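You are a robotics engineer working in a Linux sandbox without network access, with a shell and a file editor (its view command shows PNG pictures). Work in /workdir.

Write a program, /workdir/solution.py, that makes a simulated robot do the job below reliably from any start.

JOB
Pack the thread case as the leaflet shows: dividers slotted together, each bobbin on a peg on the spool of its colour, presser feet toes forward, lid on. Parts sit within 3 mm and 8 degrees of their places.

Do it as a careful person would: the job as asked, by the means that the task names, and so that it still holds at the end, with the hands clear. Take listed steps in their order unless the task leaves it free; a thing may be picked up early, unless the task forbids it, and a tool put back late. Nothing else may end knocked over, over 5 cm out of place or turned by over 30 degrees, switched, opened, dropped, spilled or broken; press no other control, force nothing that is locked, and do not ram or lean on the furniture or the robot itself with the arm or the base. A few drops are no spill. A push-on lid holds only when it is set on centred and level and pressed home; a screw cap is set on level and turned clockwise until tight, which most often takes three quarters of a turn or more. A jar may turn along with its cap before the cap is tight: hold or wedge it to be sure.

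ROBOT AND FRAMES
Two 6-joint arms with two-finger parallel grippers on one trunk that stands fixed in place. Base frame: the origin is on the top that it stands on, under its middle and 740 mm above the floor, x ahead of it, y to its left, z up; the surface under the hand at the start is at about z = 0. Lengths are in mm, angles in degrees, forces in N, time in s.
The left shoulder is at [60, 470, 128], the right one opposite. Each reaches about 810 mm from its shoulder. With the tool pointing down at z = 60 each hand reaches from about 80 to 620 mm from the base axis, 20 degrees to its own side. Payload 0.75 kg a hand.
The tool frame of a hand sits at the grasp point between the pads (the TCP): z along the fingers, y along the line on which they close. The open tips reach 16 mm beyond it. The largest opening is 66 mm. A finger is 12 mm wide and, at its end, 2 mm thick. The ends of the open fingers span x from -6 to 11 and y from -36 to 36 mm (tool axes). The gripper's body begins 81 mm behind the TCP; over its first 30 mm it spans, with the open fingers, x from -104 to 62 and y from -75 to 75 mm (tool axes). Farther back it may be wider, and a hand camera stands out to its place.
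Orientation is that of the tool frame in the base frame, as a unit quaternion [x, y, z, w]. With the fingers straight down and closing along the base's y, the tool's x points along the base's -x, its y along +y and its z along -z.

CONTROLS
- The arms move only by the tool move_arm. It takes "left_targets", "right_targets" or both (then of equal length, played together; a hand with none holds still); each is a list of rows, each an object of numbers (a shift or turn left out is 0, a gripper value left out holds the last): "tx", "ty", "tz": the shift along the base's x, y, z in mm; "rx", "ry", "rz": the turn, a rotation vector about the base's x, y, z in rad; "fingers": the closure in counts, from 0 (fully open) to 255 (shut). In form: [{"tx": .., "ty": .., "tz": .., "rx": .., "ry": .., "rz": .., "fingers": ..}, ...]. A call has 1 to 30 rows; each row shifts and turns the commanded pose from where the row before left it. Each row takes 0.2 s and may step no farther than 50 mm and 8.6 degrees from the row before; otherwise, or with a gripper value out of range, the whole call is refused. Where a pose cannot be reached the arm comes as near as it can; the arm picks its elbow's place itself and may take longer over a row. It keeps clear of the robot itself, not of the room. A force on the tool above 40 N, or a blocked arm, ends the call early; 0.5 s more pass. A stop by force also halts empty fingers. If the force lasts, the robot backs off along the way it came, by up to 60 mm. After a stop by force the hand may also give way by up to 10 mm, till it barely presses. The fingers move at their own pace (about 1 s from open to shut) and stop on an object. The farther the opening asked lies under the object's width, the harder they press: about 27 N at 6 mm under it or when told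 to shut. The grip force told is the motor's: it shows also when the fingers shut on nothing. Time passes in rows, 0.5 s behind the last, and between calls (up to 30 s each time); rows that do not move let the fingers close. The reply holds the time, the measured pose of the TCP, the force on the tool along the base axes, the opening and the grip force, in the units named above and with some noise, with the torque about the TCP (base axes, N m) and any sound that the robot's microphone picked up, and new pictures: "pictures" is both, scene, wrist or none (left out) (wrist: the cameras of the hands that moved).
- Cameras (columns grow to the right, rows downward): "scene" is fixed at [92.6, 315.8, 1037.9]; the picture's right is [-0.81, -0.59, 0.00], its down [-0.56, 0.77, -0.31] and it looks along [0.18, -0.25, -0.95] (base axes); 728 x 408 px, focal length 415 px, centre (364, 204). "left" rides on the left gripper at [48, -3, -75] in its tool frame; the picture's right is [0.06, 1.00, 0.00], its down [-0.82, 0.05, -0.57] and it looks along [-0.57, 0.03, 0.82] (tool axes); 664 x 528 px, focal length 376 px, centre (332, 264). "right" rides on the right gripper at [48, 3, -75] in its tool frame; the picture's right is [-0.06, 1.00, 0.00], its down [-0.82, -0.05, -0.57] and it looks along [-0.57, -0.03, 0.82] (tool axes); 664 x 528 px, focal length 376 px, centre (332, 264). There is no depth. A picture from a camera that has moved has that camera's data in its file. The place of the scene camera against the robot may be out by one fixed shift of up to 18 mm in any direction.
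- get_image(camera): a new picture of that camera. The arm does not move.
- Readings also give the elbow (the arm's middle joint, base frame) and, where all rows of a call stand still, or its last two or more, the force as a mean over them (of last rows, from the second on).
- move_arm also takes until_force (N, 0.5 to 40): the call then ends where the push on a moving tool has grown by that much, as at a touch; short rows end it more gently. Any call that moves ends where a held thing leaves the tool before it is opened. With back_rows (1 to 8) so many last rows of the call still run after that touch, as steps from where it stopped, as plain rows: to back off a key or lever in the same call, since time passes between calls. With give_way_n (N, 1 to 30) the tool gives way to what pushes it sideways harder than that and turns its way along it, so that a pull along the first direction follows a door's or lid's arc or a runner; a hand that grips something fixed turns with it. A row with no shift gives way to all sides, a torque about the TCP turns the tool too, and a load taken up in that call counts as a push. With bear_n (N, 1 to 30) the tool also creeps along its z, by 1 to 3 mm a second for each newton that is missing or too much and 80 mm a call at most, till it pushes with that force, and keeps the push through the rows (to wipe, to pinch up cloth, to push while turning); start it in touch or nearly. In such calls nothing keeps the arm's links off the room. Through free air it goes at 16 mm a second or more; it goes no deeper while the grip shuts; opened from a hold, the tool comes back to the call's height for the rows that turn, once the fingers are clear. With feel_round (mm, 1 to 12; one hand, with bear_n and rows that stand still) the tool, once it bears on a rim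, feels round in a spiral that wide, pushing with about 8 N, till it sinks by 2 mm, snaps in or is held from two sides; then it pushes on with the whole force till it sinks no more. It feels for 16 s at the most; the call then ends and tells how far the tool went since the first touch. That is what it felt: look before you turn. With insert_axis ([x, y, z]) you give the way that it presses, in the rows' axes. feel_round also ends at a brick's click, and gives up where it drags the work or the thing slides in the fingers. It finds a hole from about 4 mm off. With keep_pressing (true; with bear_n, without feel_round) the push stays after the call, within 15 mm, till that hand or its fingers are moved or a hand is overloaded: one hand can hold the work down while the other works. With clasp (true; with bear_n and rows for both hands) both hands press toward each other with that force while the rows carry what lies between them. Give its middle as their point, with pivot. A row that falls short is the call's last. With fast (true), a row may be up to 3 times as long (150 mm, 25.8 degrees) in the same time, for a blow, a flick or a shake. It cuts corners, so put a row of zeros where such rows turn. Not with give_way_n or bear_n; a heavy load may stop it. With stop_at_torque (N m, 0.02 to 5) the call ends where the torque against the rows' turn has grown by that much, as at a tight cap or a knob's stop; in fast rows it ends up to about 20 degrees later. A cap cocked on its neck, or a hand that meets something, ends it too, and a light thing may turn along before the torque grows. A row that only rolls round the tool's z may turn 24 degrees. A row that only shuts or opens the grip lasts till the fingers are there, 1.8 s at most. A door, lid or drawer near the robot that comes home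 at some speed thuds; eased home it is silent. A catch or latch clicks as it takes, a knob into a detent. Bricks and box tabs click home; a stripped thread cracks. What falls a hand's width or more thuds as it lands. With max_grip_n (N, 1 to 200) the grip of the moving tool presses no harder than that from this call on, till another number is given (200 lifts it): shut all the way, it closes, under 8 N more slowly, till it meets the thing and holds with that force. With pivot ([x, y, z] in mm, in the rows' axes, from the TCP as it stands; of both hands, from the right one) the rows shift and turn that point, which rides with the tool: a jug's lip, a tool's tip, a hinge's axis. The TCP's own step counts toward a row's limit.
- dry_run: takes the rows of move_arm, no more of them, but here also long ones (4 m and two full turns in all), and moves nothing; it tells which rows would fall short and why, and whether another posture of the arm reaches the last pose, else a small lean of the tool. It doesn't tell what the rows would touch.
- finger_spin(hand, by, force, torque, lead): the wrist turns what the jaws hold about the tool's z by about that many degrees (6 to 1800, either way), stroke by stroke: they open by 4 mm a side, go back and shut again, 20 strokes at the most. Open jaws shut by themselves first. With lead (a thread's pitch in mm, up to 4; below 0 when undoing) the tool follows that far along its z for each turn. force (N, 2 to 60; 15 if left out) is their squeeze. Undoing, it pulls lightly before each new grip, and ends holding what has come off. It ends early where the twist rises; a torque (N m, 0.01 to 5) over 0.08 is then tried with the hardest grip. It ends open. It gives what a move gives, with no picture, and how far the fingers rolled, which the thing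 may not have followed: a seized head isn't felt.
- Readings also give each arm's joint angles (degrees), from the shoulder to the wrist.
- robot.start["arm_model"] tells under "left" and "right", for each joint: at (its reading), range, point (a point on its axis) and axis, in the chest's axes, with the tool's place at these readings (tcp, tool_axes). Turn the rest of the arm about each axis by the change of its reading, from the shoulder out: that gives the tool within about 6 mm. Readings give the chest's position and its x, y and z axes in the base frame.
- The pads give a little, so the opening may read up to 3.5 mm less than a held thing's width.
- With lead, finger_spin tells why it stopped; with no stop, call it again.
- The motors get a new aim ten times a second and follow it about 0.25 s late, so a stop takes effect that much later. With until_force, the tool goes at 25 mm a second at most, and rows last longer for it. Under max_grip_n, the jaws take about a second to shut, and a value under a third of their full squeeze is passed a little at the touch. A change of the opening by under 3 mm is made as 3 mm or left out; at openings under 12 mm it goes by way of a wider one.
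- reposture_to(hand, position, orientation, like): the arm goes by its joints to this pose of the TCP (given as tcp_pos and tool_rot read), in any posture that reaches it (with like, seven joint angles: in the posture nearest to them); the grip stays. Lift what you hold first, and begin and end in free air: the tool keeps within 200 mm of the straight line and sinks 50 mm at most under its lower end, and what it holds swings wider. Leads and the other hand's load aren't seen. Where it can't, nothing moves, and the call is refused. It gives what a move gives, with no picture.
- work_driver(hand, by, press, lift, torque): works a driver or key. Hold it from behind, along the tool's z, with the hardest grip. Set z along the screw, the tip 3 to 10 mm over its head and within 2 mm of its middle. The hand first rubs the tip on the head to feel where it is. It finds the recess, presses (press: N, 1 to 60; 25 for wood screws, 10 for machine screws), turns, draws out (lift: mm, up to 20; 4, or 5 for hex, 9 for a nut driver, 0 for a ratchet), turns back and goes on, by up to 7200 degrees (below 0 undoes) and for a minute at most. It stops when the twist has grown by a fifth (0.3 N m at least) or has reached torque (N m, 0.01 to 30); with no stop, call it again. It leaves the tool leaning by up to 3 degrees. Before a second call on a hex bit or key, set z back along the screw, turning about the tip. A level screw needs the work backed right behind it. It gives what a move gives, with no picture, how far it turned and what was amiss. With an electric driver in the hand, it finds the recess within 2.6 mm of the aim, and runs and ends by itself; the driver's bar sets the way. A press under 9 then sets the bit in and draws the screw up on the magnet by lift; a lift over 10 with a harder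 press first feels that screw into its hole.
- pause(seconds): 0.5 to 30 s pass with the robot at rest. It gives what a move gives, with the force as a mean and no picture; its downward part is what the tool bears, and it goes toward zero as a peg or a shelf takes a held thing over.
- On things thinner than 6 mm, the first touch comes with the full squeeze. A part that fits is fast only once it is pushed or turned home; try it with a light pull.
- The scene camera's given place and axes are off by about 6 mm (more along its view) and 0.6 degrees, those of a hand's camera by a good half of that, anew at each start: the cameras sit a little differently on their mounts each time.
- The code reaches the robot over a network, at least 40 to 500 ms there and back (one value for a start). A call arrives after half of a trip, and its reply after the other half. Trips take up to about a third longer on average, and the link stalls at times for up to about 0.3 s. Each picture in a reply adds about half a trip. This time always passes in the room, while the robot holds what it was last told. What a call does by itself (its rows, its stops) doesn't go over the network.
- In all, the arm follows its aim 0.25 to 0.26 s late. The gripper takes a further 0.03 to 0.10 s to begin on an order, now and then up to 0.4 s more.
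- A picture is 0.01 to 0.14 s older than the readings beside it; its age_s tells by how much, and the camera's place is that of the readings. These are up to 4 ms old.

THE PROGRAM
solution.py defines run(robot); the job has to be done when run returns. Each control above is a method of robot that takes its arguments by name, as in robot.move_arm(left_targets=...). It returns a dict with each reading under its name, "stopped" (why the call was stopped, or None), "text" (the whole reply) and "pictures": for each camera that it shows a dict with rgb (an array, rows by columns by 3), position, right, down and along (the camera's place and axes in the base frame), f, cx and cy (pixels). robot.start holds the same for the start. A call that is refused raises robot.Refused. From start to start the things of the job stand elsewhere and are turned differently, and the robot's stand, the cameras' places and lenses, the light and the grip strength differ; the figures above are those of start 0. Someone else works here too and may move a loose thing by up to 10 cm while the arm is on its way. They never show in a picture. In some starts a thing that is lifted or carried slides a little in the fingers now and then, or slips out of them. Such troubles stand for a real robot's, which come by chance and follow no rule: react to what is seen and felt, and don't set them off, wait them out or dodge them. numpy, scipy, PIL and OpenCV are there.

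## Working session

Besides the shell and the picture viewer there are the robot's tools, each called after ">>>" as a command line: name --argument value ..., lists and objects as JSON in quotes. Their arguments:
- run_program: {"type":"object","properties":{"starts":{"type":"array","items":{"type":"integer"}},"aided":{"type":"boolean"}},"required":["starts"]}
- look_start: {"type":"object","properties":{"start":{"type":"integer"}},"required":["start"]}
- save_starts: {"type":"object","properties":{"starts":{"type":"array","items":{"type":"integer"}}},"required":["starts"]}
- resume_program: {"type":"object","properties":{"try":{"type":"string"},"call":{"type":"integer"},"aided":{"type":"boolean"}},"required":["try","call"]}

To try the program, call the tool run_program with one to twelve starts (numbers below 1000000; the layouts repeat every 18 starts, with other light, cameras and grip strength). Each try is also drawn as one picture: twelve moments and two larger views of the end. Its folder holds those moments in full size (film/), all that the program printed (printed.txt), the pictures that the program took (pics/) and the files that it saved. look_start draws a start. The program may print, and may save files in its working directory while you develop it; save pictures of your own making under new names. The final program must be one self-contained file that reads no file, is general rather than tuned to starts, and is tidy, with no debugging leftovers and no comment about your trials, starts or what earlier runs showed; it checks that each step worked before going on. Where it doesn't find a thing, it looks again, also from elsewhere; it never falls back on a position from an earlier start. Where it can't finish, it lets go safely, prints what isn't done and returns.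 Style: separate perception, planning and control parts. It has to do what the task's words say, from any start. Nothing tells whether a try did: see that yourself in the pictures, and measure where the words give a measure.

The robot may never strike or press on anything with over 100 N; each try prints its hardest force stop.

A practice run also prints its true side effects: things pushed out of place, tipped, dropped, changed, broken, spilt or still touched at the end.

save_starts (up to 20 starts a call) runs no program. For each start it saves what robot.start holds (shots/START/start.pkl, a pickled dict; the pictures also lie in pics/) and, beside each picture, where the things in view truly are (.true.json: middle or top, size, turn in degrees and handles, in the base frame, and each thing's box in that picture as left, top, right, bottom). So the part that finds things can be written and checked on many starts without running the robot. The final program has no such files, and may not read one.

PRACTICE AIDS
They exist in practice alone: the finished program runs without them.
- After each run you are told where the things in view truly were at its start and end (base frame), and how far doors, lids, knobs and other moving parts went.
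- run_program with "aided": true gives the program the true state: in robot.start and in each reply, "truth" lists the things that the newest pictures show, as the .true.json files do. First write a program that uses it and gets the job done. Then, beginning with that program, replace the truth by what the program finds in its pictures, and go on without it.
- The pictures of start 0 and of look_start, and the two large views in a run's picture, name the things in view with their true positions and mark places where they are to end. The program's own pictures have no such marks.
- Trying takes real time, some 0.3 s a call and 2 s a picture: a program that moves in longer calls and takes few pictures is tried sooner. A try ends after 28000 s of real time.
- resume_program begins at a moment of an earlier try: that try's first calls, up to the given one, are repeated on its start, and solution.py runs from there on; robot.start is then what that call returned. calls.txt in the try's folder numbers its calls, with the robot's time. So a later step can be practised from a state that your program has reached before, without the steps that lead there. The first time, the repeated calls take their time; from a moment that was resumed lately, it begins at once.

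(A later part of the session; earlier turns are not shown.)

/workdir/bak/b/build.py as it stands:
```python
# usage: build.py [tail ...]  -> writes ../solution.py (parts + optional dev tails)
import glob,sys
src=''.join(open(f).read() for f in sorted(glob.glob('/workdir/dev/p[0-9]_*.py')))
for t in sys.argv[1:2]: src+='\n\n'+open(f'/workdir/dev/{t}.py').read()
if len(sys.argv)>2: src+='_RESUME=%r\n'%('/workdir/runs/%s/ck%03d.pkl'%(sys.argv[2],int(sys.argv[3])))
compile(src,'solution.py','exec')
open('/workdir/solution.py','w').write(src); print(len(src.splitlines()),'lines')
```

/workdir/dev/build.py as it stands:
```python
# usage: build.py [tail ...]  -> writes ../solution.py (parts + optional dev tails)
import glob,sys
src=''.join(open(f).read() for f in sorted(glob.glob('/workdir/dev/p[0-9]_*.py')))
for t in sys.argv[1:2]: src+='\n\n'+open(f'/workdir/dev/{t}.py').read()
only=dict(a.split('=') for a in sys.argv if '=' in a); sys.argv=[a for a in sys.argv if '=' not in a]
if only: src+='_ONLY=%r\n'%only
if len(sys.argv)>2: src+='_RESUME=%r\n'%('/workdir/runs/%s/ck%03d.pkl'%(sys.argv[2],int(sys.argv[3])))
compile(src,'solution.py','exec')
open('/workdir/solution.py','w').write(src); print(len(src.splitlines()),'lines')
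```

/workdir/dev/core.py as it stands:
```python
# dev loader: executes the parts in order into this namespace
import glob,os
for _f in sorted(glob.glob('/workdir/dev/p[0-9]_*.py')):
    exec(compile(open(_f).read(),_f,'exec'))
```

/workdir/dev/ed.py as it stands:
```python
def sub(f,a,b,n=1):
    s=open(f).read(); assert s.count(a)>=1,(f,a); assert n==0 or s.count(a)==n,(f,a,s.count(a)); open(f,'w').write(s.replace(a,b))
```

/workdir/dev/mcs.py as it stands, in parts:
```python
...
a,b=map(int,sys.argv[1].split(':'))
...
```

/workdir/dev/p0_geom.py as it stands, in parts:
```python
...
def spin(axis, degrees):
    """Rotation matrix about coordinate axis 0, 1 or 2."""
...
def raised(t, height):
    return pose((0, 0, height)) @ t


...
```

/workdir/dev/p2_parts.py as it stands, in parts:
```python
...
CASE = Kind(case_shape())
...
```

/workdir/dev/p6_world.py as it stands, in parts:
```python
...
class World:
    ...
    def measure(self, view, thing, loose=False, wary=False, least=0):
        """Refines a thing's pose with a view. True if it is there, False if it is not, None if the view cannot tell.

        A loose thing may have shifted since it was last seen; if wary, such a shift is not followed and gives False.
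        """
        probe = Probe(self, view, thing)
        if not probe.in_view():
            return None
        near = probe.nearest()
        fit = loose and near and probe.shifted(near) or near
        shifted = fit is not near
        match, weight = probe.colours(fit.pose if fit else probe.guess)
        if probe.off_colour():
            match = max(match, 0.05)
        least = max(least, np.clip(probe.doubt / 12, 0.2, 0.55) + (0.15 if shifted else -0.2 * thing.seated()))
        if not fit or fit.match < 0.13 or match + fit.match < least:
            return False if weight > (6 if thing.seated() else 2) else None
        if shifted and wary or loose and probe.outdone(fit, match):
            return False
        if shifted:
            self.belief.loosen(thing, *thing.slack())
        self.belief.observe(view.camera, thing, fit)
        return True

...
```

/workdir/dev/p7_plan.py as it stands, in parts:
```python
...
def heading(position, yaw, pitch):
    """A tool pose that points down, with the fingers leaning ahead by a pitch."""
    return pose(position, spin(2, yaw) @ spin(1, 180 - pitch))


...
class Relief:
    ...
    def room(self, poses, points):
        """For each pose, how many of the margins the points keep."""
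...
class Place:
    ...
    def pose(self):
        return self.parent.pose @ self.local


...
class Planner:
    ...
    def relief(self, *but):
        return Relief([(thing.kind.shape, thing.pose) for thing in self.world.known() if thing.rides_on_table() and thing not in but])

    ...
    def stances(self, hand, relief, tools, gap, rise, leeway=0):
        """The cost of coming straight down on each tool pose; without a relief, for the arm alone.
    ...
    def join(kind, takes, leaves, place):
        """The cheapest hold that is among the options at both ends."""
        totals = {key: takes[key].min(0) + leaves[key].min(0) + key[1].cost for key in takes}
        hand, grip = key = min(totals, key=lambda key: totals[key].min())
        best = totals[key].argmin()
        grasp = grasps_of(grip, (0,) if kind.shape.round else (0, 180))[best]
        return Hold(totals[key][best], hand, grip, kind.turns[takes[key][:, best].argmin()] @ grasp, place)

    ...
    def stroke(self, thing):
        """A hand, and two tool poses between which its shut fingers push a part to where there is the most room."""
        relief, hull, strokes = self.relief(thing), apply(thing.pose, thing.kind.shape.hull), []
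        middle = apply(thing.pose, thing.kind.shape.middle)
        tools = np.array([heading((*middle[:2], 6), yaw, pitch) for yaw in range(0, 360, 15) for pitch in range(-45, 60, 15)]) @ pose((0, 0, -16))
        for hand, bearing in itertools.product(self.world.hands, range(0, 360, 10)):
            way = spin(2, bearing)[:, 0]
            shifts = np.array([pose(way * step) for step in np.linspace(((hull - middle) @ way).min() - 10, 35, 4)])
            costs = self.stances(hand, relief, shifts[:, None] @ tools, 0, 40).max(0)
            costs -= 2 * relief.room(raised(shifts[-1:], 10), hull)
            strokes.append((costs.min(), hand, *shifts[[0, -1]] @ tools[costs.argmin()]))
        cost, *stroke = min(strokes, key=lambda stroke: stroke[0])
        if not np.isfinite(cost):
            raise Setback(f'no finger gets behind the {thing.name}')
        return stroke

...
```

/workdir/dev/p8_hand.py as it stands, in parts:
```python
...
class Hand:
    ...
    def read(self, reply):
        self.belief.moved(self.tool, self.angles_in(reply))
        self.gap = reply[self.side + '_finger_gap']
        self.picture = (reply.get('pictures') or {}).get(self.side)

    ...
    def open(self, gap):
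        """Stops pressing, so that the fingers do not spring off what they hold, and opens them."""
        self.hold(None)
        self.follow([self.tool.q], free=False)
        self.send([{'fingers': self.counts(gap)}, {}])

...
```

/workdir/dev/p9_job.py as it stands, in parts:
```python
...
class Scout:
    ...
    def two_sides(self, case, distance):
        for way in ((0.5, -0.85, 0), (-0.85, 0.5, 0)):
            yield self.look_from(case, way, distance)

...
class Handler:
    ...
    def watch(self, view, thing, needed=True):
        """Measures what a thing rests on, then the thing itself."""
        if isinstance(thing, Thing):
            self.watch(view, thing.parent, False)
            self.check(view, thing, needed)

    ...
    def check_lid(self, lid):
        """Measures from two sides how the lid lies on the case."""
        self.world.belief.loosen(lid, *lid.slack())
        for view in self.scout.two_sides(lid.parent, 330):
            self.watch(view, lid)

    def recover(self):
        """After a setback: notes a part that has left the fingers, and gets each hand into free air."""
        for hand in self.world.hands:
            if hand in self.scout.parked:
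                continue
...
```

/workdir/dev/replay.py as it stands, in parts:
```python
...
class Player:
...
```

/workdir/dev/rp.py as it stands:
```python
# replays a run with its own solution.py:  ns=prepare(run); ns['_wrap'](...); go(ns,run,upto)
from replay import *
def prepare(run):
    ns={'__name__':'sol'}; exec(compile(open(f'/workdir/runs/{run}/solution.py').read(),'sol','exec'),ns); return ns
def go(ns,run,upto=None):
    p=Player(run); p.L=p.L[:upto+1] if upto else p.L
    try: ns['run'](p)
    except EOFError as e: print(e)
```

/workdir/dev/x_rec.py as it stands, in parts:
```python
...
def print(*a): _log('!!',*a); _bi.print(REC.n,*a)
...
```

```bash
cd /workdir/dev; python - <<'E'
from ed import sub
f='p7_plan.py'
sub(f,'''        tools = np.array([heading((*middle[:2], 6), yaw, pitch) for yaw in range(0, 360, 15) for pitch in range(-45, 60, 15)]) @ pose((0, 0, -16))
        for hand, bearing in itertools.product(self.world.hands, range(0, 360, 10)):
            way = spin(2, bearing)[:, 0]
            shifts = np.array([pose(way * step) for step in np.linspace(((hull - middle) @ way).min() - 10, 35, 4)])
            costs = self.stances(hand, relief, shifts[:, None] @ tools, 0, 40).max(0)
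            costs -= 2 * relief.room(raised(shifts[-1:], 10), hull)
''','''        tools = np.array([heading((*middle[:2], hull[:, 2].min() + 6), yaw, pitch) @ pose((0, 0, -16))
                          for yaw in range(0, 360, 15) for pitch in range(-45, 60, 15)])
        for hand, bearing, length in itertools.product(self.world.hands, range(0, 360, 10), (30, 55)):
            way = spin(2, bearing)[:, 0]
            shifts = np.array([pose(way * step) for step in ((hull - middle) @ way).min() + np.linspace(-8, length, 4)])
            costs = self.stances(hand, relief, shifts[:, None] @ tools, 0, 40).max(0)
            costs -= length / 10 + 2 * relief.room(pose(way * length + (0, 0, 10))[None], hull)
''')
E
cat > t.py <<'E'
from rp import *
import core,time
run='028_start116'; ns=prepare(run)
def dbg(self,thing):
    t=time.time(); h,a,b=core.Planner.stroke(self,thing); print(h.side,a[:3,3],b[:3,3],time.time()-t)
    raise EOFError
ns['Planner'].stroke=dbg
go(ns,run,8)
E
python t.py; ./par.sh mcs.py 14:15 21:22 35:39 42:43 47:50 54:55 58:59 61:63 69:70 2>&1 | tail -3; cat par.sh
```

```text
2 the peg is not where it was
right [ 455.3 -115.3   24.4] [ 392.3 -115.3   24.4] 0.6682226657867432

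14 peg 120 inf shove 18 3s
21 peg 66 inf shove 5 2s
#!/bin/bash
# par.sh script a b : runs script with two argument lists in parallel
export OMP_NUM_THREADS=1 OPENBLAS_NUM_THREADS=1
python $1 $2 > /tmp/o1 2>&1 &
python $1 $3 > /tmp/o2 2>&1; wait; cat /tmp/o1 /tmp/o2
```

```bash
cd /workdir/dev; python build.py x_rec; mkdir -p ../bak/h; cp p*.py x_rec.py ../bak/h/; ./par.sh sim.py 8:3:dsm 14:2:d
```

```text
2626 lines
8:3:dsm BAD 1 ['lid'] 475c 255s 283 moved case; 289 the case is not where it was; 292 moved oil bottle; 293 slid foot block; 293 dropped foot block rest 1; 293 the left arm stopped: the held thing left the tool; 320 slid foot block; 338 the oil bottle is not where it was; 364 moved black foot; 379 dropped gold foot rest 2; 379 the right arm stopped: the held thing left the tool; 452 moved case; 460 LOAD HIT pin tin; 469 lid let fall 13mm 1deg; 471 the case is not where it was; 474 The thread case is packed.
14:2:d BAD 3 ['lid', 'white foot'] 408c 332s 320 dropped white foot rest 1; 320 the right arm stopped: the held thing left the tool; 329 HIT white foot; 329 no way to take the white foot to its place; 338 no way to take the white foot to its place; 347 no way to take the white foot to its place; 356 no way to take the white foot to its place; 365 no way to take the white foot to its place; 374 no way to take the white foot to its place; 383 no way to take the white foot to its place; 392 no way to take the white foot to its place; 401 no way to take the white foot to its place; 406 the white foot could not be put in its place; 407 Not in place: white foot, black foot, lid
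```

```bash
cd /workdir/dev; ls -d ../runs/sim_8*3*; ./lg sim_8_3_dsm 443 475 'g miss|settle|true-est|opening' | cut -c1-140 | tail -32; grep -n "moved" sim.py | cut -c1-260
```

```text
../runs/sim_8_3_dsm
451 m peg .76 .46 w0 [0 0 0 0 0 0]
451 m red bobbin .72 .81 w38 [-.1 0 .1 .2 .3 -.1]
451 m teal bobbin .68 .85 w37 [0 0 0 0 .1 0]
451 m purple bobbin .64 .84 w35 [0 0 -.1 0 .1 0]
451 m foot block .82 .89 w8 [-.1 .1 0 0 0 0]
451 m oil bottle .87 .91 w40 [-.1 .3 -.2 .1 -.1 0]
451 m pin tin .91 .93 w25 [-.3 .4 -.4 0 0 0]
451 m gold foot .76 .89 w26 [-.1 .1 0 .1 0 -.1]
451 m white foot .76 .82 w19 [.1 0 .1 0 0 0]
451 m black foot .76 .79 w13 [0 0 0 0 0 0]
451 INSPECT ldi[0 0] sdi[-1.7 -.3] sdi[.4 .2] rsp[-.1 1.2] tsp[.6 .2] psp[-.5 -.1] ppe[.1 .5] ppe[-1.0 .3] ppe[-.7 1.6] rbo[-1.0 1.6] tbo[-.
451 BRING lid clock 883 cpu 245 real 246
451 PICK lid right cost .5 [399.1 -243.4 -.3] grip [0 0 83.0] 0 lean 15 to case
451 SIM moved case
453 m lid .84 .99 w6 [-.2 .2 .4 0 0 .1]
454 m lid .86 1.04 w5 [0 .1 .2 0 0 0]
457 picked gap 14.9 [-.7 0 0 0 0 0]
458 m lid .64 .67 w4 [-.4 .2 .1 .1 .1 -.1]
458 m case None 07 -.45 w0 SHIFT 05/189>07/183 
459 m lid .57 .53 w4 [0 0 0 0 0 0]
459 m case None 05 -.42 w0 SHIFT 03/158>05/176 
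459 SIM LOAD HIT pin tin
464 wiggle miss [.1 -.6 -.8] F [0 0 0]
468 SIM lid let fall 13mm 1deg
471 m case False 09 -.31 w5 
471 !! the case is not where it was
472 m case .66 .54 w1 [-.3 -.8 -.5 -.8 .4 .9]
472 find case 1 .82 [(.82, 228, 5, 0)]
473 m case .70 .53 w6 [-1.0 -.2 -.1 -.7 .1 -.9]
473 find case 1 .85 [(.85, 228, 3, 0)]
474 !! The thread case is packed.
474 !! pics 173 cpu 254 real 255 MB 243
1:# sim.py LAYOUT[:seed[:flags]],...   offline run of ../solution.py (dev build). flags: d drops, s slides, m moved things, r random layout, q quick survey
91:            o=g.choice([o for o in s.T if not o.on and (o.kind.grips or o.kind is CASE) and o is not h.held]+s.by('case')*3); s.shove(o,g.uniform(10,100),15) and s.note('moved '+o.name)
```

```bash
cd /workdir/dev; cat > t.py <<'E'
import glob,re,collections
S=collections.defaultdict(collections.Counter); ex=[]
for r in sorted(glob.glob('/workdir/runs/02[234]_start*')):
    L=open(r+'/log.txt').read().splitlines(); nm=None
    for i,l in enumerate(L):
        if ' PICK ' in l: nm=re.search(r'PICK (.*) (left|right)',l)[1].split()[-1]; to=l.split(' to ')[-1]
        if 'picked' in l and to!='table':
            c=[]
            for m in L[i+1:]:
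                if 'settle' in m or '!!' in m: break
                if ' m case ' in m: c.append(m.split()[3][0]+m.split()[6] if len(m.split())>6 else '-')
            S[nm][''.join(x[0] for x in c[:2])]+=1
            if nm=='lid': ex.append(''.join(c))
for k in S: print(k,dict(S[k]))
print(*ex)
E
python t.py; grep -h "not where" ../runs/02[0234]_start*/log.txt | cut -d' ' -f3- | sort | uniq -c
```

```text
divider {'TT': 80}
spool {'TT': 88, '': 2}
peg {'TT': 73, '-T': 1}
bobbin {'TT': 73}
block {'TT': 29}
bottle {'TT': 26}
tin {'TT': 26}
foot {'TT': 71}
lid {'TT': 30, '': 1}
Tw1Tw1Tw1 Tw0Tw0 Tw1Tw1 Tw0Tw0 Tw1Tw1 Tw1Tw1Tw1 Tw1Tw1Tw1  Tw1Tw1 Tw1Tw0 Tw0Tw0 Tw0Tw0 Tw1Tw1 Tw2Tw1 Tw1Tw1 Tw0Tw0 Tw1Tw1 Tw1Tw1 Tw0Tw0 Tw1Tw0 Tw0Tw0 Tw1Tw0 Tw1Tw0 Tw1Tw1 Tw1Tw1 Tw1Tw0 Tw1Tw0 Tw1Tw0 Tw1Tw0 Tw1Tw1 Tw1Tw1
      1 the black foot is not where it was
     12 the gold foot is not where it was
      1 the oil bottle is not where it was
      8 the peg is not where it was
      2 the purple spool is not where it was
      1 the red spool is not where it was
      5 the teal spool is not where it was
```

```bash
cd /workdir/dev; grep -h " m case None" ../runs/02[0234]_start*/log.txt | awk '{print $5}' | sort | uniq -c | tr '\n' ' '; echo; grep -h " m case True" ../runs/02[234]_start*/log.txt | awk '{a=$5; s=$5+($6>0.05?$6:0.05); h[int(a*20)]++; g[int(s*10)]++} END{for(i=0;i<9;i++) printf "%.2f:%d ",i/20,h[i]; print ""; for(i=0;i<9;i++) printf "%.1f:%d ",i/10,g[i]}'; echo; sed -n '/^def fit_edges/,/^def favour/p' p3_edges.py | grep -n "None\|count" 
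```

```text
      1 -       1 0.00 
0.00:0 0.05:0 0.10:0 0.15:2 0.20:4 0.25:85 0.30:233 0.35:354 0.40:622 
0.0:0 0.1:0 0.2:0 0.3:4 0.4:40 0.5:71 0.6:198 0.7:290 0.8:336 
10:            return None
54:            points += list(a + np.linspace(*shares)[:, None] * (b - a))
```

```bash
cd /workdir/dev; python - <<'E'
from ed import sub
f='p6_world.py'
sub(f,'''        if not fit or fit.match < 0.13 or match + fit.match < least:
''','''        if fit and thing.kind is CASE and (fit.match < 0.13 or match + fit.match < 0.28):
            return False
        if not fit or fit.match < 0.13 or match + fit.match < least:
''')
sub('p9_job.py','''        for view in self.scout.two_sides(lid.parent, 330):
            self.watch(view, lid)
''','''        try:
            for view in self.scout.two_sides(lid.parent, 330):
                self.watch(view, lid)
        except Setback:
            lid.lost = True
            raise
''')
E
python build.py x_rec; cp p*.py ../bak/h/; python sim.py 8:3:dsm | cut -c380-
```

```text
2632 lines
d case; 458 the case is not where it was; 475 The thread case is packed.
```

>>> run_program --starts '[126,128,129,131,133,135,136,138,139,141]' --aided true

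```text
start 126: the program ran to its end; ended at 1292 s after 582 calls; force stops 0; side effects: none; picture: runs/029_start126/film.png
truly, at the start (base frame, mm): thread case middle [347.0, 40.0, 15.0], turned -92.0 degrees; long divider middle [446.0, 374.0, 22.0], turned -88.0 degrees; short divider middle [366.0, 372.0, 22.0], turned -88.0 degrees; short divider middle [406.0, 373.0, 22.0], turned -88.0 degrees; red spool middle [432.0, 192.0, 29.0], turned 88.0 degrees; bobbin peg middle [243.0, 43.0, 19.0], turned -1.0 degrees; red bobbin middle [299.0, 281.0, 30.0], turned -78.0 degrees; teal spool middle [328.0, 201.0, 29.0], turned -170.0 degrees; bobbin peg middle [313.0, -210.0, 19.0], turned 67.0 degrees; teal bobbin middle [275.0, 395.0, 30.0], turned -78.0 degrees; purple spool middle [117.0, 176.0, 29.0], turned -143.0 degrees; bobbin peg middle [241.0, 211.0, 19.0], turned -79.0 degrees; purple bobbin middle [287.0, 338.0, 30.0], turned -78.0 degrees; foot block middle [298.0, -285.0, 19.0], turned -78.0 degrees; gold presser foot middle [455.0, -80.0, 19.0], turned 175.0 degrees; white presser foot middle [181.0, -178.0, 19.0], turned 65.0 degrees
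truly, at the end (base frame, mm): thread case middle [348.0, 39.0, 15.0], turned -92.0 degrees; long divider middle [349.0, 39.0, 18.0], turned -92.0 degrees; short divider middle [349.0, 72.0, 18.0], turned 178.0 degrees; short divider middle [348.0, 4.0, 18.0], turned -2.0 degrees; red spool middle [383.0, 104.0, 35.0], turned 71.0 degrees; red bobbin middle [383.0, 104.0, 79.0], turned -92.0 degrees; teal spool middle [381.0, 38.0, 35.0], turned -143.0 degrees; teal bobbin middle [381.0, 37.0, 79.0], turned -17.0 degrees; purple spool middle [377.0, -30.0, 35.0], turned -26.0 degrees; purple bobbin middle [378.0, -30.0, 79.0], turned -3.0 degrees; foot block middle [320.0, 40.0, 25.0], turned -92.0 degrees; gold presser foot middle [320.0, 59.0, 53.0], turned -92.0 degrees; white presser foot middle [321.0, 40.0, 53.0], turned -92.0 degrees; black presser foot middle [321.0, 21.0, 53.0], turned -92.0 degrees; oil bottle middle [321.0, 107.0, 45.0], turned -171.0 degrees; pin tin middle [316.0, -28.0, 29.0], turned 15.0 degrees
141 the peg does not go home
244 the purple bobbin does not go home
355 the gold foot does not go home
403 the gold foot does not go home
582 The thread case is packed.
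582 pics 182 cpu 242 real 1980 MB 225

start 128: the program ran to its end; ended at 909 s after 402 calls; force stops 0; side effects: none; picture: runs/029_start128/film.png
truly, at the start (base frame, mm): thread case middle [290.0, -8.0, 15.0], turned -93.0 degrees; long divider middle [423.0, 295.0, 22.0], turned -105.0 degrees; short divider middle [346.0, 316.0, 22.0], turned -105.0 degrees; short divider middle [384.0, 306.0, 22.0], turned -105.0 degrees; red spool middle [359.0, 161.0, 29.0], turned -87.0 degrees; bobbin peg middle [434.0, -113.0, 19.0], turned -127.0 degrees; red bobbin middle [267.0, 207.0, 30.0], turned -84.0 degrees; teal spool middle [220.0, 409.0, 29.0], turned -134.0 degrees; bobbin peg middle [404.0, -26.0, 19.0], turned 154.0 degrees; teal bobbin middle [254.0, 322.0, 30.0], turned -84.0 degrees; purple spool middle [170.0, 101.0, 29.0], turned 105.0 degrees; bobbin peg middle [282.0, 143.0, 19.0], turned -136.0 degrees; purple bobbin middle [261.0, 264.0, 30.0], turned -84.0 degrees; foot block middle [260.0, -347.0, 19.0], turned 163.0 degrees; gold presser foot middle [141.0, -230.0, 19.0], turned 15.0 degrees; white presser foot middle [349.0, -407.0, 19.0], turned 180.0 degrees
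truly, at the end (base frame, mm): thread case middle [291.0, -11.0, 15.0], turned -93.0 degrees; long divider middle [291.0, -12.0, 18.0], turned -93.0 degrees; short divider middle [293.0, 22.0, 18.0], turned 177.0 degrees; short divider middle [290.0, -46.0, 18.0], turned -3.0 degrees; red spool middle [327.0, 54.0, 35.0], turned -105.0 degrees; red bobbin middle [326.0, 54.0, 79.0], turned -93.0 degrees; teal spool middle [322.0, -12.0, 35.0], turned -73.0 degrees; teal bobbin middle [323.0, -13.0, 79.0], turned -62.0 degrees; purple spool middle [318.0, -80.0, 35.0], turned 88.0 degrees; purple bobbin middle [319.0, -81.0, 79.0], turned -63.0 degrees; foot block middle [263.0, -11.0, 25.0], turned 87.0 degrees; gold presser foot middle [264.0, 9.0, 53.0], turned -93.0 degrees; white presser foot middle [263.0, -10.0, 53.0], turned -92.0 degrees; black presser foot middle [262.0, -30.0, 53.0], turned -93.0 degrees; oil bottle middle [263.0, 57.0, 45.0], turned -80.0 degrees; pin tin middle [256.0, -76.0, 29.0], turned -69.0 degrees
148 the peg does not go home
402 The thread case is packed.
402 pics 138 cpu 223 real 1486 MB 228

start 129: the program ran to its end; ended at 1341 s after 556 calls; force stops 1, the hardest at 60 N; side effects: none; picture: runs/029_start129/film.png
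truly, at the start (base frame, mm): thread case middle [376.0, 26.0, 15.0], turned 89.0 degrees; long divider middle [518.0, 330.0, 22.0], turned -90.0 degrees; short divider middle [438.0, 330.0, 22.0], turned -90.0 degrees; short divider middle [478.0, 330.0, 22.0], turned -90.0 degrees; red spool middle [470.0, 450.0, 29.0], turned 65.0 degrees; bobbin peg middle [255.0, 165.0, 19.0], turned -120.0 degrees; red bobbin middle [174.0, 191.0, 30.0], turned -65.0 degrees; teal spool middle [329.0, 271.0, 29.0], turned -123.0 degrees; bobbin peg middle [496.0, 61.0, 29.0], turned -94.0 degrees; teal bobbin middle [125.0, 296.0, 30.0], turned -65.0 degrees; purple spool middle [369.0, 424.0, 29.0], turned 79.0 degrees; bobbin peg middle [506.0, 187.0, 19.0], turned -152.0 degrees; purple bobbin middle [149.0, 243.0, 30.0], turned -65.0 degrees; foot block middle [44.0, -164.0, 19.0], turned -165.0 degrees; gold presser foot middle [253.0, -111.0, 19.0], turned 173.0 degrees; white presser foot middle [260.0, 63.0, 19.0], turned 148.0 degrees
truly, at the end (base frame, mm): thread case middle [377.0, 26.0, 15.0], turned 88.0 degrees; long divider middle [377.0, 25.0, 18.0], turned -92.0 degrees; short divider middle [376.0, -8.0, 18.0], turned -1.0 degrees; short divider middle [378.0, 59.0, 18.0], turned 179.0 degrees; red spool middle [343.0, -41.0, 35.0], turned 92.0 degrees; red bobbin middle [344.0, -41.0, 79.0], turned 74.0 degrees; teal spool middle [345.0, 27.0, 35.0], turned -94.0 degrees; teal bobbin middle [345.0, 27.0, 79.0], turned -46.0 degrees; purple spool middle [348.0, 93.0, 35.0], turned 32.0 degrees; purple bobbin middle [348.0, 93.0, 79.0], turned 12.0 degrees; foot block middle [405.0, 25.0, 25.0], turned -93.0 degrees; oil bottle middle [406.0, -42.0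, 45.0], turned -70.0 degrees; pin tin middle [409.0, 91.0, 29.0], turned -15.0 degrees; case lid middle [377.0, 26.0, 72.0], turned 88.0 degrees; cone holder middle [363.0, -520.0, 23.0], turned -90.0 degrees; stand mast middle [244.0, -715.0, 25.0], turned -90.0 degrees
188 the peg does not go home
258 the case is not where it was
319 the right arm stopped: stopped in row 5 (right hand): the held thing left the tool; the commanded pose is now the measured one
443 the right arm stopped: stopped in row 4 (right hand): the held thing left the tool; the commanded pose is now the measured one
450 the right arm stopped: stopped in row 4 (right hand): the force on the tool passed its limit at 60 N (the readings are from after the stop); the commanded pose is now the measured one
499 the lid is not where it was
556 The thread case is packed.
556 pics 184 cpu 286 real 1869 MB 241

start 131: the program ran to its end; ended at 1187 s after 467 calls; force stops 0; side effects: none; picture: runs/029_start131/film.png
truly, at the start (base frame, mm): thread case middle [343.0, 54.0, 15.0], turned 89.0 degrees; long divider middle [447.0, 426.0, 22.0], turned -78.0 degrees; short divider middle [368.0, 409.0, 22.0], turned -78.0 degrees; short divider middle [407.0, 418.0, 22.0], turned -78.0 degrees; red spool middle [138.0, 174.0, 29.0], turned -67.0 degrees; bobbin peg middle [447.0, 130.0, 10.0], turned 50.0 degrees; red bobbin middle [268.0, 308.0, 30.0], turned -95.0 degrees; teal spool middle [360.0, 218.0, 29.0], turned -105.0 degrees; bobbin peg middle [239.0, 50.0, 19.0], turned -71.0 degrees; teal bobbin middle [279.0, 424.0, 30.0], turned -95.0 degrees; purple spool middle [458.0, 234.0, 29.0], turned -20.0 degrees; bobbin peg middle [450.0, -31.0, 19.0], turned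 -10.0 degrees; purple bobbin middle [273.0, 366.0, 30.0], turned -95.0 degrees; foot block middle [100.0, -187.0, 19.0], turned -144.0 degrees; gold presser foot middle [256.0, -168.0, 19.0], turned -179.0 degrees; white presser foot middle [199.0, -185.0, 19.0], turned 94.0 degrees
truly, at the end (base frame, mm): thread case middle [346.0, 51.0, 15.0], turned 89.0 degrees; long divider middle [346.0, 51.0, 18.0], turned -91.0 degrees; short divider middle [346.0, 85.0, 18.0], turned 179.0 degrees; short divider middle [345.0, 17.0, 18.0], turned 179.0 degrees; red spool middle [314.0, -17.0, 35.0], turned -24.0 degrees; red bobbin middle [315.0, -16.0, 79.0], turned 116.0 degrees; teal spool middle [315.0, 52.0, 35.0], turned -120.0 degrees; teal bobbin middle [316.0, 51.0, 79.0], turned -136.0 degrees; purple spool middle [316.0, 119.0, 35.0], turned -36.0 degrees; purple bobbin middle [316.0, 119.0, 79.0], turned -121.0 degrees; foot block middle [375.0, 51.0, 25.0], turned 89.0 degrees; oil bottle middle [375.0, -15.0, 45.0], turned 167.0 degrees; pin tin middle [379.0, 118.0, 29.0], turned -82.0 degrees; case lid middle [346.0, 52.0, 72.0], turned -91.0 degrees; stand mast middle [244.0, -664.0, 25.0], turned -90.0 degrees; parts board middle [244.0, -660.0, 9.0], turned -90.0 degrees
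338 the pin tin is not where it was
467 The thread case is packed.
467 pics 168 cpu 298 real 1753 MB 323

start 133: the program ran to its end; ended at 1088 s after 408 calls; force stops 0; side effects: none; picture: runs/029_start133/film.png
truly, at the start (base frame, mm): thread case middle [302.0, 35.0, 15.0], turned 180.0 degrees; long divider middle [471.0, 375.0, 22.0], turned -94.0 degrees; short divider middle [391.0, 380.0, 22.0], turned -94.0 degrees; short divider middle [431.0, 378.0, 22.0], turned -94.0 degrees; red spool middle [395.0, 253.0, 29.0], turned -85.0 degrees; bobbin peg middle [489.0, -106.0, 19.0], turned 76.0 degrees; red bobbin middle [303.0, 264.0, 30.0], turned -68.0 degrees; teal spool middle [297.0, 180.0, 29.0], turned 42.0 degrees; bobbin peg middle [633.0, 311.0, 19.0], turned -44.0 degrees; teal bobbin middle [260.0, 372.0, 30.0], turned -68.0 degrees; purple spool middle [275.0, 499.0, 29.0], turned -106.0 degrees; bobbin peg middle [420.0, 150.0, 19.0], turned 4.0 degrees; purple bobbin middle [282.0, 318.0, 30.0], turned -68.0 degrees; foot block middle [329.0, -103.0, 19.0], turned 174.0 degrees; gold presser foot middle [414.0, -116.0, 19.0], turned 1.0 degrees; white presser foot middle [203.0, -180.0, 19.0], turned -172.0 degrees
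truly, at the end (base frame, mm): thread case middle [301.0, 34.0, 15.0], turned 180.0 degrees; long divider middle [301.0, 33.0, 18.0], turned 180.0 degrees; short divider middle [335.0, 33.0, 18.0], turned -90.0 degrees; short divider middle [266.0, 34.0, 18.0], turned 90.0 degrees; red spool middle [368.0, 2.0, 35.0], turned 5.0 degrees; red bobbin middle [367.0, 1.0, 79.0], turned 15.0 degrees; teal spool middle [300.0, 2.0, 35.0], turned 26.0 degrees; teal bobbin middle [300.0, 2.0, 79.0], turned -105.0 degrees; purple spool middle [233.0, 4.0, 35.0], turned -152.0 degrees; purple bobbin middle [233.0, 3.0, 79.0], turned -105.0 degrees; foot block middle [301.0, 63.0, 25.0], turned 180.0 degrees; gold presser foot middle [320.0, 63.0, 53.0], turned 180.0 degrees; white presser foot middle [301.0, 63.0, 53.0], turned 180.0 degrees; black presser foot middle [282.0, 62.0, 53.0], turned 179.0 degrees; oil bottle middle [368.0, 65.0, 45.0], turned 18.0 degrees; pin tin middle [233.0, 65.0, 29.0], turned -146.0 degrees
210 the red spool is not where it was
326 the gold foot does not go home
408 The thread case is packed.
408 pics 144 cpu 189 real 1485 MB 224

start 135: the program ran to its end; ended at 1073 s after 467 calls; force stops 0; side effects: none; picture: runs/029_start135/film.png
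truly, at the start (base frame, mm): thread case middle [348.0, 50.0, 15.0], turned -90.0 degrees; long divider middle [501.0, 332.0, 22.0], turned -80.0 degrees; short divider middle [422.0, 319.0, 22.0], turned -80.0 degrees; short divider middle [461.0, 325.0, 22.0], turned -80.0 degrees; red spool middle [112.0, 187.0, 29.0], turned 73.0 degrees; bobbin peg middle [459.0, -71.0, 19.0], turned 68.0 degrees; red bobbin middle [268.0, 252.0, 30.0], turned -90.0 degrees; teal spool middle [353.0, 328.0, 29.0], turned -78.0 degrees; bobbin peg middle [173.0, 117.0, 19.0], turned 145.0 degrees; teal bobbin middle [268.0, 368.0, 30.0], turned -90.0 degrees; purple spool middle [172.0, 347.0, 29.0], turned 157.0 degrees; bobbin peg middle [444.0, 194.0, 19.0], turned -42.0 degrees; purple bobbin middle [268.0, 310.0, 30.0], turned -90.0 degrees; foot block middle [307.0, -256.0, 19.0], turned -67.0 degrees; gold presser foot middle [247.0, 85.0, 19.0], turned -178.0 degrees; white presser foot middle [334.0, 213.0, 19.0], turned 178.0 degrees
truly, at the end (base frame, mm): thread case middle [350.0, 48.0, 15.0], turned -90.0 degrees; long divider middle [350.0, 48.0, 18.0], turned -90.0 degrees; short divider middle [349.0, 14.0, 18.0], turned 180.0 degrees; short divider middle [350.0, 82.0, 18.0], turned 180.0 degrees; red spool middle [382.0, 115.0, 35.0], turned 102.0 degrees; red bobbin middle [381.0, 115.0, 79.0], turned -94.0 degrees; teal spool middle [381.0, 48.0, 35.0], turned -108.0 degrees; teal bobbin middle [382.0, 48.0, 79.0], turned -89.0 degrees; purple spool middle [382.0, -20.0, 35.0], turned -97.0 degrees; purple bobbin middle [381.0, -20.0, 79.0], turned 13.0 degrees; foot block middle [320.0, 48.0, 25.0], turned -90.0 degrees; gold presser foot middle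 [320.0, 67.0, 53.0], turned -90.0 degrees; white presser foot middle [321.0, 48.0, 53.0], turned -90.0 degrees; black presser foot middle [321.0, 30.0, 53.0], turned -90.0 degrees; oil bottle middle [320.0, 115.0, 45.0], turned 174.0 degrees; pin tin middle [319.0, -17.0, 29.0], turned -18.0 degrees
271 the purple bobbin does not go home
387 the gold foot does not go home
467 The thread case is packed.
467 pics 150 cpu 203 real 1545 MB 225

start 136: the program ran to its end; ended at 1041 s after 496 calls; force stops 0; side effects: none; picture: runs/029_start136/film.png
truly, at the start (base frame, mm): thread case middle [238.0, -37.0, 15.0], turned 62.0 degrees; long divider middle [507.0, 231.0, 22.0], turned -89.0 degrees; short divider middle [427.0, 229.0, 22.0], turned -89.0 degrees; short divider middle [467.0, 230.0, 22.0], turned -89.0 degrees; red spool middle [455.0, 339.0, 29.0], turned -13.0 degrees; bobbin peg middle [693.0, 205.0, 19.0], turned -127.0 degrees; red bobbin middle [260.0, 144.0, 30.0], turned -91.0 degrees; teal spool middle [277.0, 382.0, 29.0], turned 17.0 degrees; bobbin peg middle [454.0, 75.0, 19.0], turned -90.0 degrees; teal bobbin middle [262.0, 260.0, 30.0], turned -91.0 degrees; purple spool middle [164.0, 194.0, 29.0], turned 74.0 degrees; bobbin peg middle [378.0, 205.0, 19.0], turned -4.0 degrees; purple bobbin middle [261.0, 202.0, 30.0], turned -91.0 degrees; gold presser foot middle [559.0, -305.0, 19.0], turned -151.0 degrees; white presser foot middle [341.0, -365.0, 19.0], turned 68.0 degrees; black presser foot middle [311.0, -252.0, 19.0], turned -174.0 degrees
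truly, at the end (base frame, mm): thread case middle [238.0, -36.0, 15.0], turned 62.0 degrees; long divider middle [237.0, -36.0, 18.0], turned -118.0 degrees; short divider middle [222.0, -66.0, 18.0], turned -28.0 degrees; short divider middle [253.0, -6.0, 18.0], turned 152.0 degrees; red spool middle [178.0, -81.0, 35.0], turned -11.0 degrees; red bobbin middle [179.0, -80.0, 79.0], turned -134.0 degrees; teal spool middle [210.0, -21.0, 35.0], turned -11.0 degrees; teal bobbin middle [210.0, -21.0, 79.0], turned -118.0 degrees; purple spool middle [241.0, 38.0, 35.0], turned 74.0 degrees; purple bobbin middle [241.0, 39.0, 79.0], turned -103.0 degrees; foot block middle [262.0, -49.0, 25.0], turned 62.0 degrees; gold presser foot middle [253.0, -66.0, 53.0], turned 63.0 degrees; white presser foot middle [262.0, -49.0, 53.0], turned 62.0 degrees; black presser foot middle [271.0, -33.0, 53.0], turned 63.0 degrees; oil bottle middle [232.0, -111.0, 45.0], turned -6.0 degrees; pin tin middle [295.0, 9.0, 29.0], turned 88.0 degrees
170 the peg is not where it was
177 no way to take the peg to its place
199 the peg does not go home
452 the black foot does not go home
496 The thread case is packed.
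496 pics 158 cpu 255 real 1665 MB 228

start 138: the program ran to its end; ended at 902 s after 394 calls; force stops 0; side effects: none; picture: runs/029_start138/film.png
truly, at the start (base frame, mm): thread case middle [357.0, -47.0, 15.0], turned -78.0 degrees; long divider middle [496.0, 272.0, 22.0], turned -102.0 degrees; short divider middle [418.0, 289.0, 22.0], turned -102.0 degrees; short divider middle [457.0, 280.0, 22.0], turned -102.0 degrees; red spool middle [239.0, 248.0, 29.0], turned -14.0 degrees; bobbin peg middle [477.0, -198.0, 19.0], turned -80.0 degrees; red bobbin middle [136.0, 124.0, 30.0], turned -93.0 degrees; teal spool middle [215.0, -68.0, 29.0], turned 21.0 degrees; bobbin peg middle [289.0, 107.0, 19.0], turned -169.0 degrees; teal bobbin middle [142.0, 240.0, 30.0], turned -93.0 degrees; purple spool middle [273.0, 328.0, 29.0], turned 80.0 degrees; purple bobbin middle [139.0, 182.0, 30.0], turned -93.0 degrees; foot block middle [184.0, -351.0, 19.0], turned -11.0 degrees; white presser foot middle [146.0, -28.0, 19.0], turned 5.0 degrees; black presser foot middle [298.0, -213.0, 19.0], turned 37.0 degrees; oil bottle middle [175.0, -185.0, 39.0], turned 19.0 degrees
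truly, at the end (base frame, mm): thread case middle [356.0, -45.0, 15.0], turned -78.0 degrees; long divider middle [357.0, -45.0, 18.0], turned 102.0 degrees; short divider middle [363.0, -79.0, 18.0], turned -168.0 degrees; short divider middle [350.0, -12.0, 18.0], turned -168.0 degrees; red spool middle [373.0, 26.0, 35.0], turned 73.0 degrees; red bobbin middle [373.0, 26.0, 79.0], turned 51.0 degrees; teal spool middle [387.0, -39.0, 35.0], turned 47.0 degrees; teal bobbin middle [388.0, -40.0, 79.0], turned 168.0 degrees; purple spool middle [401.0, -105.0, 35.0], turned 162.0 degrees; purple bobbin middle [401.0, -105.0, 79.0], turned -108.0 degrees; foot block middle [328.0, -51.0, 25.0], turned 102.0 degrees; gold presser foot middle [324.0, -33.0, 53.0], turned -78.0 degrees; white presser foot middle [328.0, -50.0, 53.0], turned -78.0 degrees; black presser foot middle [333.0, -70.0, 53.0], turned -78.0 degrees; oil bottle middle [311.0, 13.0, 45.0], turned 16.0 degrees; pin tin middle [340.0, -118.0, 29.0], turned 29.0 degrees
394 The thread case is packed.
394 pics 141 cpu 182 real 1384 MB 240

start 139: the program ran to its end; ended at 967 s after 441 calls; force stops 0; side effects: none; picture: runs/029_start139/film.png
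truly, at the start (base frame, mm): thread case middle [276.0, 51.0, 15.0], turned -29.0 degrees; long divider middle [455.0, 338.0, 22.0], turned -119.0 degrees; short divider middle [385.0, 377.0, 22.0], turned -119.0 degrees; short divider middle [420.0, 358.0, 22.0], turned -119.0 degrees; red spool middle [486.0, 200.0, 29.0], turned -64.0 degrees; bobbin peg middle [419.0, 127.0, 10.0], turned -90.0 degrees; red bobbin middle [292.0, 233.0, 30.0], turned -87.0 degrees; teal spool middle [585.0, 360.0, 29.0], turned -177.0 degrees; bobbin peg middle [387.0, -94.0, 19.0], turned 143.0 degrees; teal bobbin middle [285.0, 348.0, 30.0], turned -87.0 degrees; purple spool middle [99.0, 322.0, 29.0], turned -116.0 degrees; bobbin peg middle [442.0, -70.0, 19.0], turned -141.0 degrees; purple bobbin middle [288.0, 290.0, 30.0], turned -87.0 degrees; foot block middle [174.0, -301.0, 19.0], turned -119.0 degrees; gold presser foot middle [198.0, -147.0, 19.0], turned -110.0 degrees; white presser foot middle [358.0, -146.0, 19.0], turned -83.0 degrees
truly, at the end (base frame, mm): thread case middle [275.0, 52.0, 15.0], turned -29.0 degrees; long divider middle [275.0, 53.0, 18.0], turned 151.0 degrees; short divider middle [305.0, 36.0, 18.0], turned -119.0 degrees; short divider middle [246.0, 69.0, 18.0], turned -119.0 degrees; red spool middle [232.0, 113.0, 35.0], turned -93.0 degrees; red bobbin middle [232.0, 113.0, 79.0], turned -103.0 degrees; teal spool middle [290.0, 80.0, 35.0], turned 140.0 degrees; teal bobbin middle [290.0, 79.0, 79.0], turned -118.0 degrees; purple spool middle [350.0, 48.0, 35.0], turned -40.0 degrees; purple bobbin middle [350.0, 49.0, 79.0], turned -104.0 degrees; foot block middle [261.0, 27.0, 25.0], turned 152.0 degrees; gold presser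 foot middle [245.0, 36.0, 53.0], turned -27.0 degrees; white presser foot middle [262.0, 27.0, 53.0], turned -28.0 degrees; black presser foot middle [278.0, 18.0, 53.0], turned -28.0 degrees; oil bottle middle [201.0, 56.0, 45.0], turned 53.0 degrees; pin tin middle [320.0, -7.0, 29.0], turned 123.0 degrees
191 the peg does not go home
441 The thread case is packed.
441 pics 148 cpu 221 real 1551 MB 226

start 141: the program ran to its end; ended at 910 s after 393 calls; force stops 0; side effects: none; picture: runs/029_start141/film.png
truly, at the start (base frame, mm): thread case middle [348.0, -50.0, 15.0], turned -90.0 degrees; long divider middle [493.0, 253.0, 22.0], turned -87.0 degrees; short divider middle [413.0, 249.0, 22.0], turned -87.0 degrees; short divider middle [453.0, 251.0, 22.0], turned -87.0 degrees; red spool middle [144.0, -32.0, 29.0], turned 54.0 degrees; bobbin peg middle [366.0, -230.0, 19.0], turned -52.0 degrees; red bobbin middle [160.0, 144.0, 30.0], turned -99.0 degrees; teal spool middle [335.0, 192.0, 29.0], turned -118.0 degrees; bobbin peg middle [422.0, 125.0, 19.0], turned -132.0 degrees; teal bobbin middle [178.0, 258.0, 30.0], turned -99.0 degrees; purple spool middle [319.0, 295.0, 29.0], turned 55.0 degrees; bobbin peg middle [492.0, -184.0, 19.0], turned 74.0 degrees; purple bobbin middle [169.0, 201.0, 30.0], turned -99.0 degrees; foot block middle [269.0, -389.0, 19.0], turned 137.0 degrees; gold presser foot middle [310.0, -269.0, 19.0], turned 110.0 degrees; white presser foot middle [354.0, -184.0, 19.0], turned -105.0 degrees
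truly, at the end (base frame, mm): thread case middle [350.0, -53.0, 15.0], turned -90.0 degrees; long divider middle [351.0, -53.0, 18.0], turned 90.0 degrees; short divider middle [350.0, -19.0, 18.0], turned 180.0 degrees; short divider middle [350.0, -87.0, 18.0], turned 180.0 degrees; red spool middle [381.0, 14.0, 35.0], turned 24.0 degrees; red bobbin middle [381.0, 13.0, 79.0], turned -150.0 degrees; teal spool middle [382.0, -53.0, 35.0], turned 168.0 degrees; teal bobbin middle [382.0, -53.0, 79.0], turned 167.0 degrees; purple spool middle [382.0, -119.0, 35.0], turned -96.0 degrees; purple bobbin middle [381.0, -120.0, 79.0], turned -159.0 degrees; foot block middle [322.0, -52.0, 25.0], turned 91.0 degrees; gold presser foot middle [322.0, -33.0, 53.0], turned -89.0 degrees; white presser foot middle [323.0, -52.0, 53.0], turned -89.0 degrees; black presser foot middle [322.0, -71.0, 53.0], turned -89.0 degrees; oil bottle middle [318.0, 13.0, 45.0], turned -109.0 degrees; pin tin middle [321.0, -120.0, 29.0], turned 135.0 degrees
393 The thread case is packed.
393 pics 134 cpu 176 real 1376 MB 234
```

```bash
cd /workdir/dev; for s in 126 128 129 131 133 135 136 138 139 141; do python ev.py 029_start$s 2>&1 | tail -2 | cut -c1-260; done
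```

```text
582 long D -.0 1.0 0; short D .5 -.2 0; short D 1.5 1.2 0; redS .8 1.7 0; tealS -.2 2.0 0; tealB .8 2.0 0; purpleS .9 .4 0; purpleB .9 1.4 0; foot block -.0 .5 0 y0; goldF -.0 -.2 0 y0; whiteF -.1 1.5 0 y0; blackF -.1 2.1 0 y0; oil bottle -.0 1.6 0; pin tin 1.
402 long D 1.0 .1 0; short D .4 .3 0; short D 1.5 .8 0; redS .2 1.5 0; tealS -.6 .0 0; tealB .3 1.1 0; purpleS .5 -.4 0; purpleB 1.4 .6 0; foot block 1.5 .5 0 y180; goldF .4 .5 0 y0; whiteF .5 .5 0 y1; blackF 1.5 .5 0 y0; oil bottle .6 -.5 0; pin tin -.3 -.6 0
556 long D -1.0 -.0 0; short D -.5 .2 0; purpleB -1.1 .3 0; foot block -.0 .5 0 y179; pin tin -.9 1.3 0
467 long D .0 .0 0; short D .5 .6 0; tealB -.5 -1.0 0; purpleS .5 .2 0; purpleB .5 .2 0; foot block .5 -.5 0 y0; oil bottle 1.5 .9 0; pin tin .6 -.8 0
408 long D -.0 1.0 0; short D -.5 1.0 0; short D 1.5 .0 0; redS .0 1.0 0; redB 1.0 2.0 0; tealS 1.0 1.0 0; tealB 1.0 1.0 0; purpleS 1.0 -1.0 0; purpleB 1.0 .0 0; foot block .0 -.5 0 y0; oil bottle .0 -.0 0; pin tin 1.0 .0 0
467 long D .0 .0 0; short D .5 -1.0 0; short D -.5 .0 0; redS .0 1.0 0; tealS .0 .0 0; tealB .0 1.0 0; purpleS 1.0 1.0 0; purpleB 1.0 -.0 0; foot block -.0 -1.5 0 y0; goldF -.0 -1.5 0 y0; whiteF -.0 -.5 0 y0; blackF -1.0 -.5 0 y0; oil bottle .0 1.0 0; pin tin 
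496 long D -.5 .9 0; short D -.5 .0 0; short D .0 .8 0; redS -.9 .9 0; redB .5 .4 0; tealS .1 .8 0; tealB .1 .8 0; purpleS -.3 1.1 0; foot block -.2 1.2 0 y0; goldF -.4 1.2 0 y1; whiteF -.2 1.2 0 y0; blackF -.9 .8 0 y1; oil bottle -2.0 1.1 0
394 long D .2 1.0 0; short D 1.2 -.2 0; short D -.0 1.0 0; redS 1.1 .4 0; tealS .6 .6 0; tealB 1.8 1.3 0; purpleS 1.0 .5 0; purpleB 1.0 .5 0; foot block .0 -.1 0 y180; goldF .6 -.3 0 y0; whiteF -.9 .1 0 y0; blackF .7 .8 0 y0; oil bottle .9 -1.0 0; pin tin 1.1 
441 long D -.5 .9 0; short D .5 .6 0; short D -.1 .8 0; tealS -.5 .8 0; tealB .0 -.1 0; purpleS .5 1.9 0; purpleB .1 2.7 0; foot block -.1 -.2 0 y181; oil bottle .3 -1.4 0; pin tin 1.0 1.2 0
393 long D .0 1.0 0; short D -.5 .0 0; short D .5 -.0 0; tealS .0 1.0 0; tealB .0 1.0 0; purpleS -1.0 1.0 0; purpleB .0 -.0 0; foot block -1.0 .5 0 y181; goldF -1.0 .5 0 y1; whiteF -1.0 1.5 0 y1; blackF -1.0 .5 0 y1; oil bottle 1.0 -1.0 0; pin tin .0 2.0 0
```

```bash
cd /workdir/dev; ./lg 029_start129 436 462 'settle|true-est|opening' | cut -c1-150 | head -40; grep -h TRUTH ../runs/029_*/log.txt | cut -c1-230 | head -3
```

```text
436 m black foot .40 .52 w40 [2.2 -1.7 1.2 -.6 -.1 .1]
437 m black foot .35 .51 w40 [0 -.1 -.2 0 .2 -.1]
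442 g miss [-.4 .4 -.9] F [-.5 .3 -5.9]
442 picked gap 9.9 [.8 0 .6 0 -.4 0]
443 STOPPED stopped in row 4 (right hand): the held thing left the tool; the commanded pose is now the measured one
443 !! the right arm stopped: stopped in row 4 (right hand): the held thing left the tool; the commanded pose is now the measured one
446 find black foot 1 1.05 [(1.05, 250, -304, 93)]
447 find black foot 1 1.01 [(1.01, 250, -304, 93)]
447 PICK black foot right cost 16.6 [249.4 -304.2 7.0] grip [3.7 5.4 19.0] 0 lean 40 to table
448 m black foot .48 .43 w40 [.6 1.3 -1.0 0 -.3 .3]
449 m black foot .46 .37 w40 [-.5 .2 -.4 .1 -.1 .1]
450 STOPPED stopped in row 4 (right hand): the force on the tool passed its limit at 60 N (the readings are from after the stop); the comman
450 !! the right arm stopped: stopped in row 4 (right hand): the force on the tool passed its limit at 60 N (the readings are from after the
454 g miss [-3.4 -3.7 -6.5] F [-.2 -.5 -5.4]
454 PICK black foot right cost 23.2 [250.2 -304.5 7.2] grip [3.7 5.4 19.0] 0 lean 4 to table
455 m black foot .56 .51 w40 [-.2 .3 .4 0 0 -.1]
456 m black foot .51 .57 w40 [.1 .1 -.3 .1 .3 -.2]
462 g miss [-1.6 -.4 -.3] F [-1.0 .7 -6.1]
462 picked gap 10.3 [.8 0 .8 0 .2 0]
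581 TRUTH 15 {'thread case': [[348.0, 39.0, 15.0], -92.0, 0, [0.0, 30.0]], 'pin tin': [[316.0, -28.0, 29.0], 15.0, 0, [6.0, 52.0]], 'case lid': [[349.0, 39.0, 72.0], -92.0, 0, [22.0, 122.0]]}
401 TRUTH 15 {'thread case': [[291.0, -11.0, 15.0], -93.0, 0, [0.0, 30.0]], 'pin tin': [[256.0, -76.0, 29.0], -69.0, 0, [6.0, 52.0]], 'case lid': [[292.0, -11.0, 72.0], -93.0, 0, [22.0, 122.0]]}
555 TRUTH 13 {'thread case': [[377.0, 26.0, 15.0], 88.0, 0, [0.0, 30.0]], 'pin tin': [[409.0, 91.0, 29.0], -15.0, 0, [6.0, 52.0]], 'case lid': [[377.0, 26.0, 72.0], 88.0, 0, [22.0, 122.0]]}
```

```bash
cd /workdir/dev; ./lg 029_start129 256 262 'settle|true-est|opening|g miss|divider' | cut -c1-130 | head -12; ./lg 029_start129 497 503 'settle|true-est|opening|g miss|divider' | grep -v " m [^lc]" | cut -c1-130 | head -12; cat > t.py <<'E'
from replay import *
L=Player('029_start129').L
for n in (449,450):
    d=L[n][2]; print(n,*[(k[6:],d[k]) for k in d if k.startswith('right_') and k[6:9] in('tcp','ft_','wri','joi')]); 
print([(t['name'],t['centre'],t['yaw']) for n in (447,) for t in L[n][2]['truth'] if np.linalg.norm(np.array(t['centre'][:2])-(250,-304))<230])
E
python t.py; python show.py 029_start129 0.6 446 448 449
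```

```text
256 picked gap 23.1 [.8 0 .4 0 -.4 0]
257 m purple bobbin .20 .21 w31 [.1 0 .4 -.2 .1 0]
257 m case .32 .47 w5 [-.5 -.9 2.2 -.2 .2 0]
257 m purple spool .37 .61 w16 [.1 -.2 0 0 0 -.1]
257 m peg .42 .53 w22 [.1 0 .1 0 0 0]
258 m purple bobbin .23 .32 w31 [0 0 .1 0 0 0]
258 m case False .40 .49 w5 FAR 
258 !! the case is not where it was
261 m case .36 .61 w7 [1.3 -.2 .6 .6 -.1 .4]
261 find case 1 .82 [(.82, 378, 24, 0)]
262 m case .45 .57 w7 [.4 .2 .4 .4 .2 -.6]
262 find case 1 .89 [(.89, 379, 24, 0)]
498 m case .40 .42 w2 [-.7 -.4 .7 -.1 0 0]
498 INSPECT ldi[.1 -.4] sdi[.3 -.2] sdi[.4 .2] rsp[0 -.4] tsp[-.3 .8] psp[.5 -.5] ppe[-.6 .9] ppe[-.1 -.1] ppe[0 -.3] rbo[.3 -.1] 
498 BRING lid clock 1178.0 cpu 270 real 1646
498 PICK lid right cost 1.3 [479.5 -225.2 1.0] grip [0 0 83.0] 0 lean 22 to case
499 m lid False .22 -.27 w16 SHIFT 07/161>.22/187 
499 !! the lid is not where it was
500 find lid 1 1.22 [(1.22, 410, -227, 0)]
501 find lid 1 1.26 [(1.26, 412, -225, 0)]
501 PICK lid right cost 1.3 [413.7 -223.6 1.0] grip [0 0 83.0] 0 lean 22 to case
502 m lid .69 .95 w19 [.6 2.1 .5 -.1 -.1 0]
503 m lid .71 .85 w9 [-.2 .3 .8 -.1 -.1 0]
449 ('tcp_pos', [287.3, -268.4, 54.9]) ('ft_force', [8.9, 14.1, 32.4]) ('wrist_torque', [3.33, -2.65, 0.15]) ('joint angles', [46.5, 21.5, 0.0, 102.3, -7.6, 90.6, -2.7])
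450 ('tcp_pos', [287.6, -268.0, 53.7]) ('ft_force', [1.7, 0.5, 1.8]) ('wrist_torque', [0.37, -0.33, -0.11]) ('joint angles', [46.5, 21.4, 0.0, 102.6, -7.5, 90.0, -2.7])
[]
```

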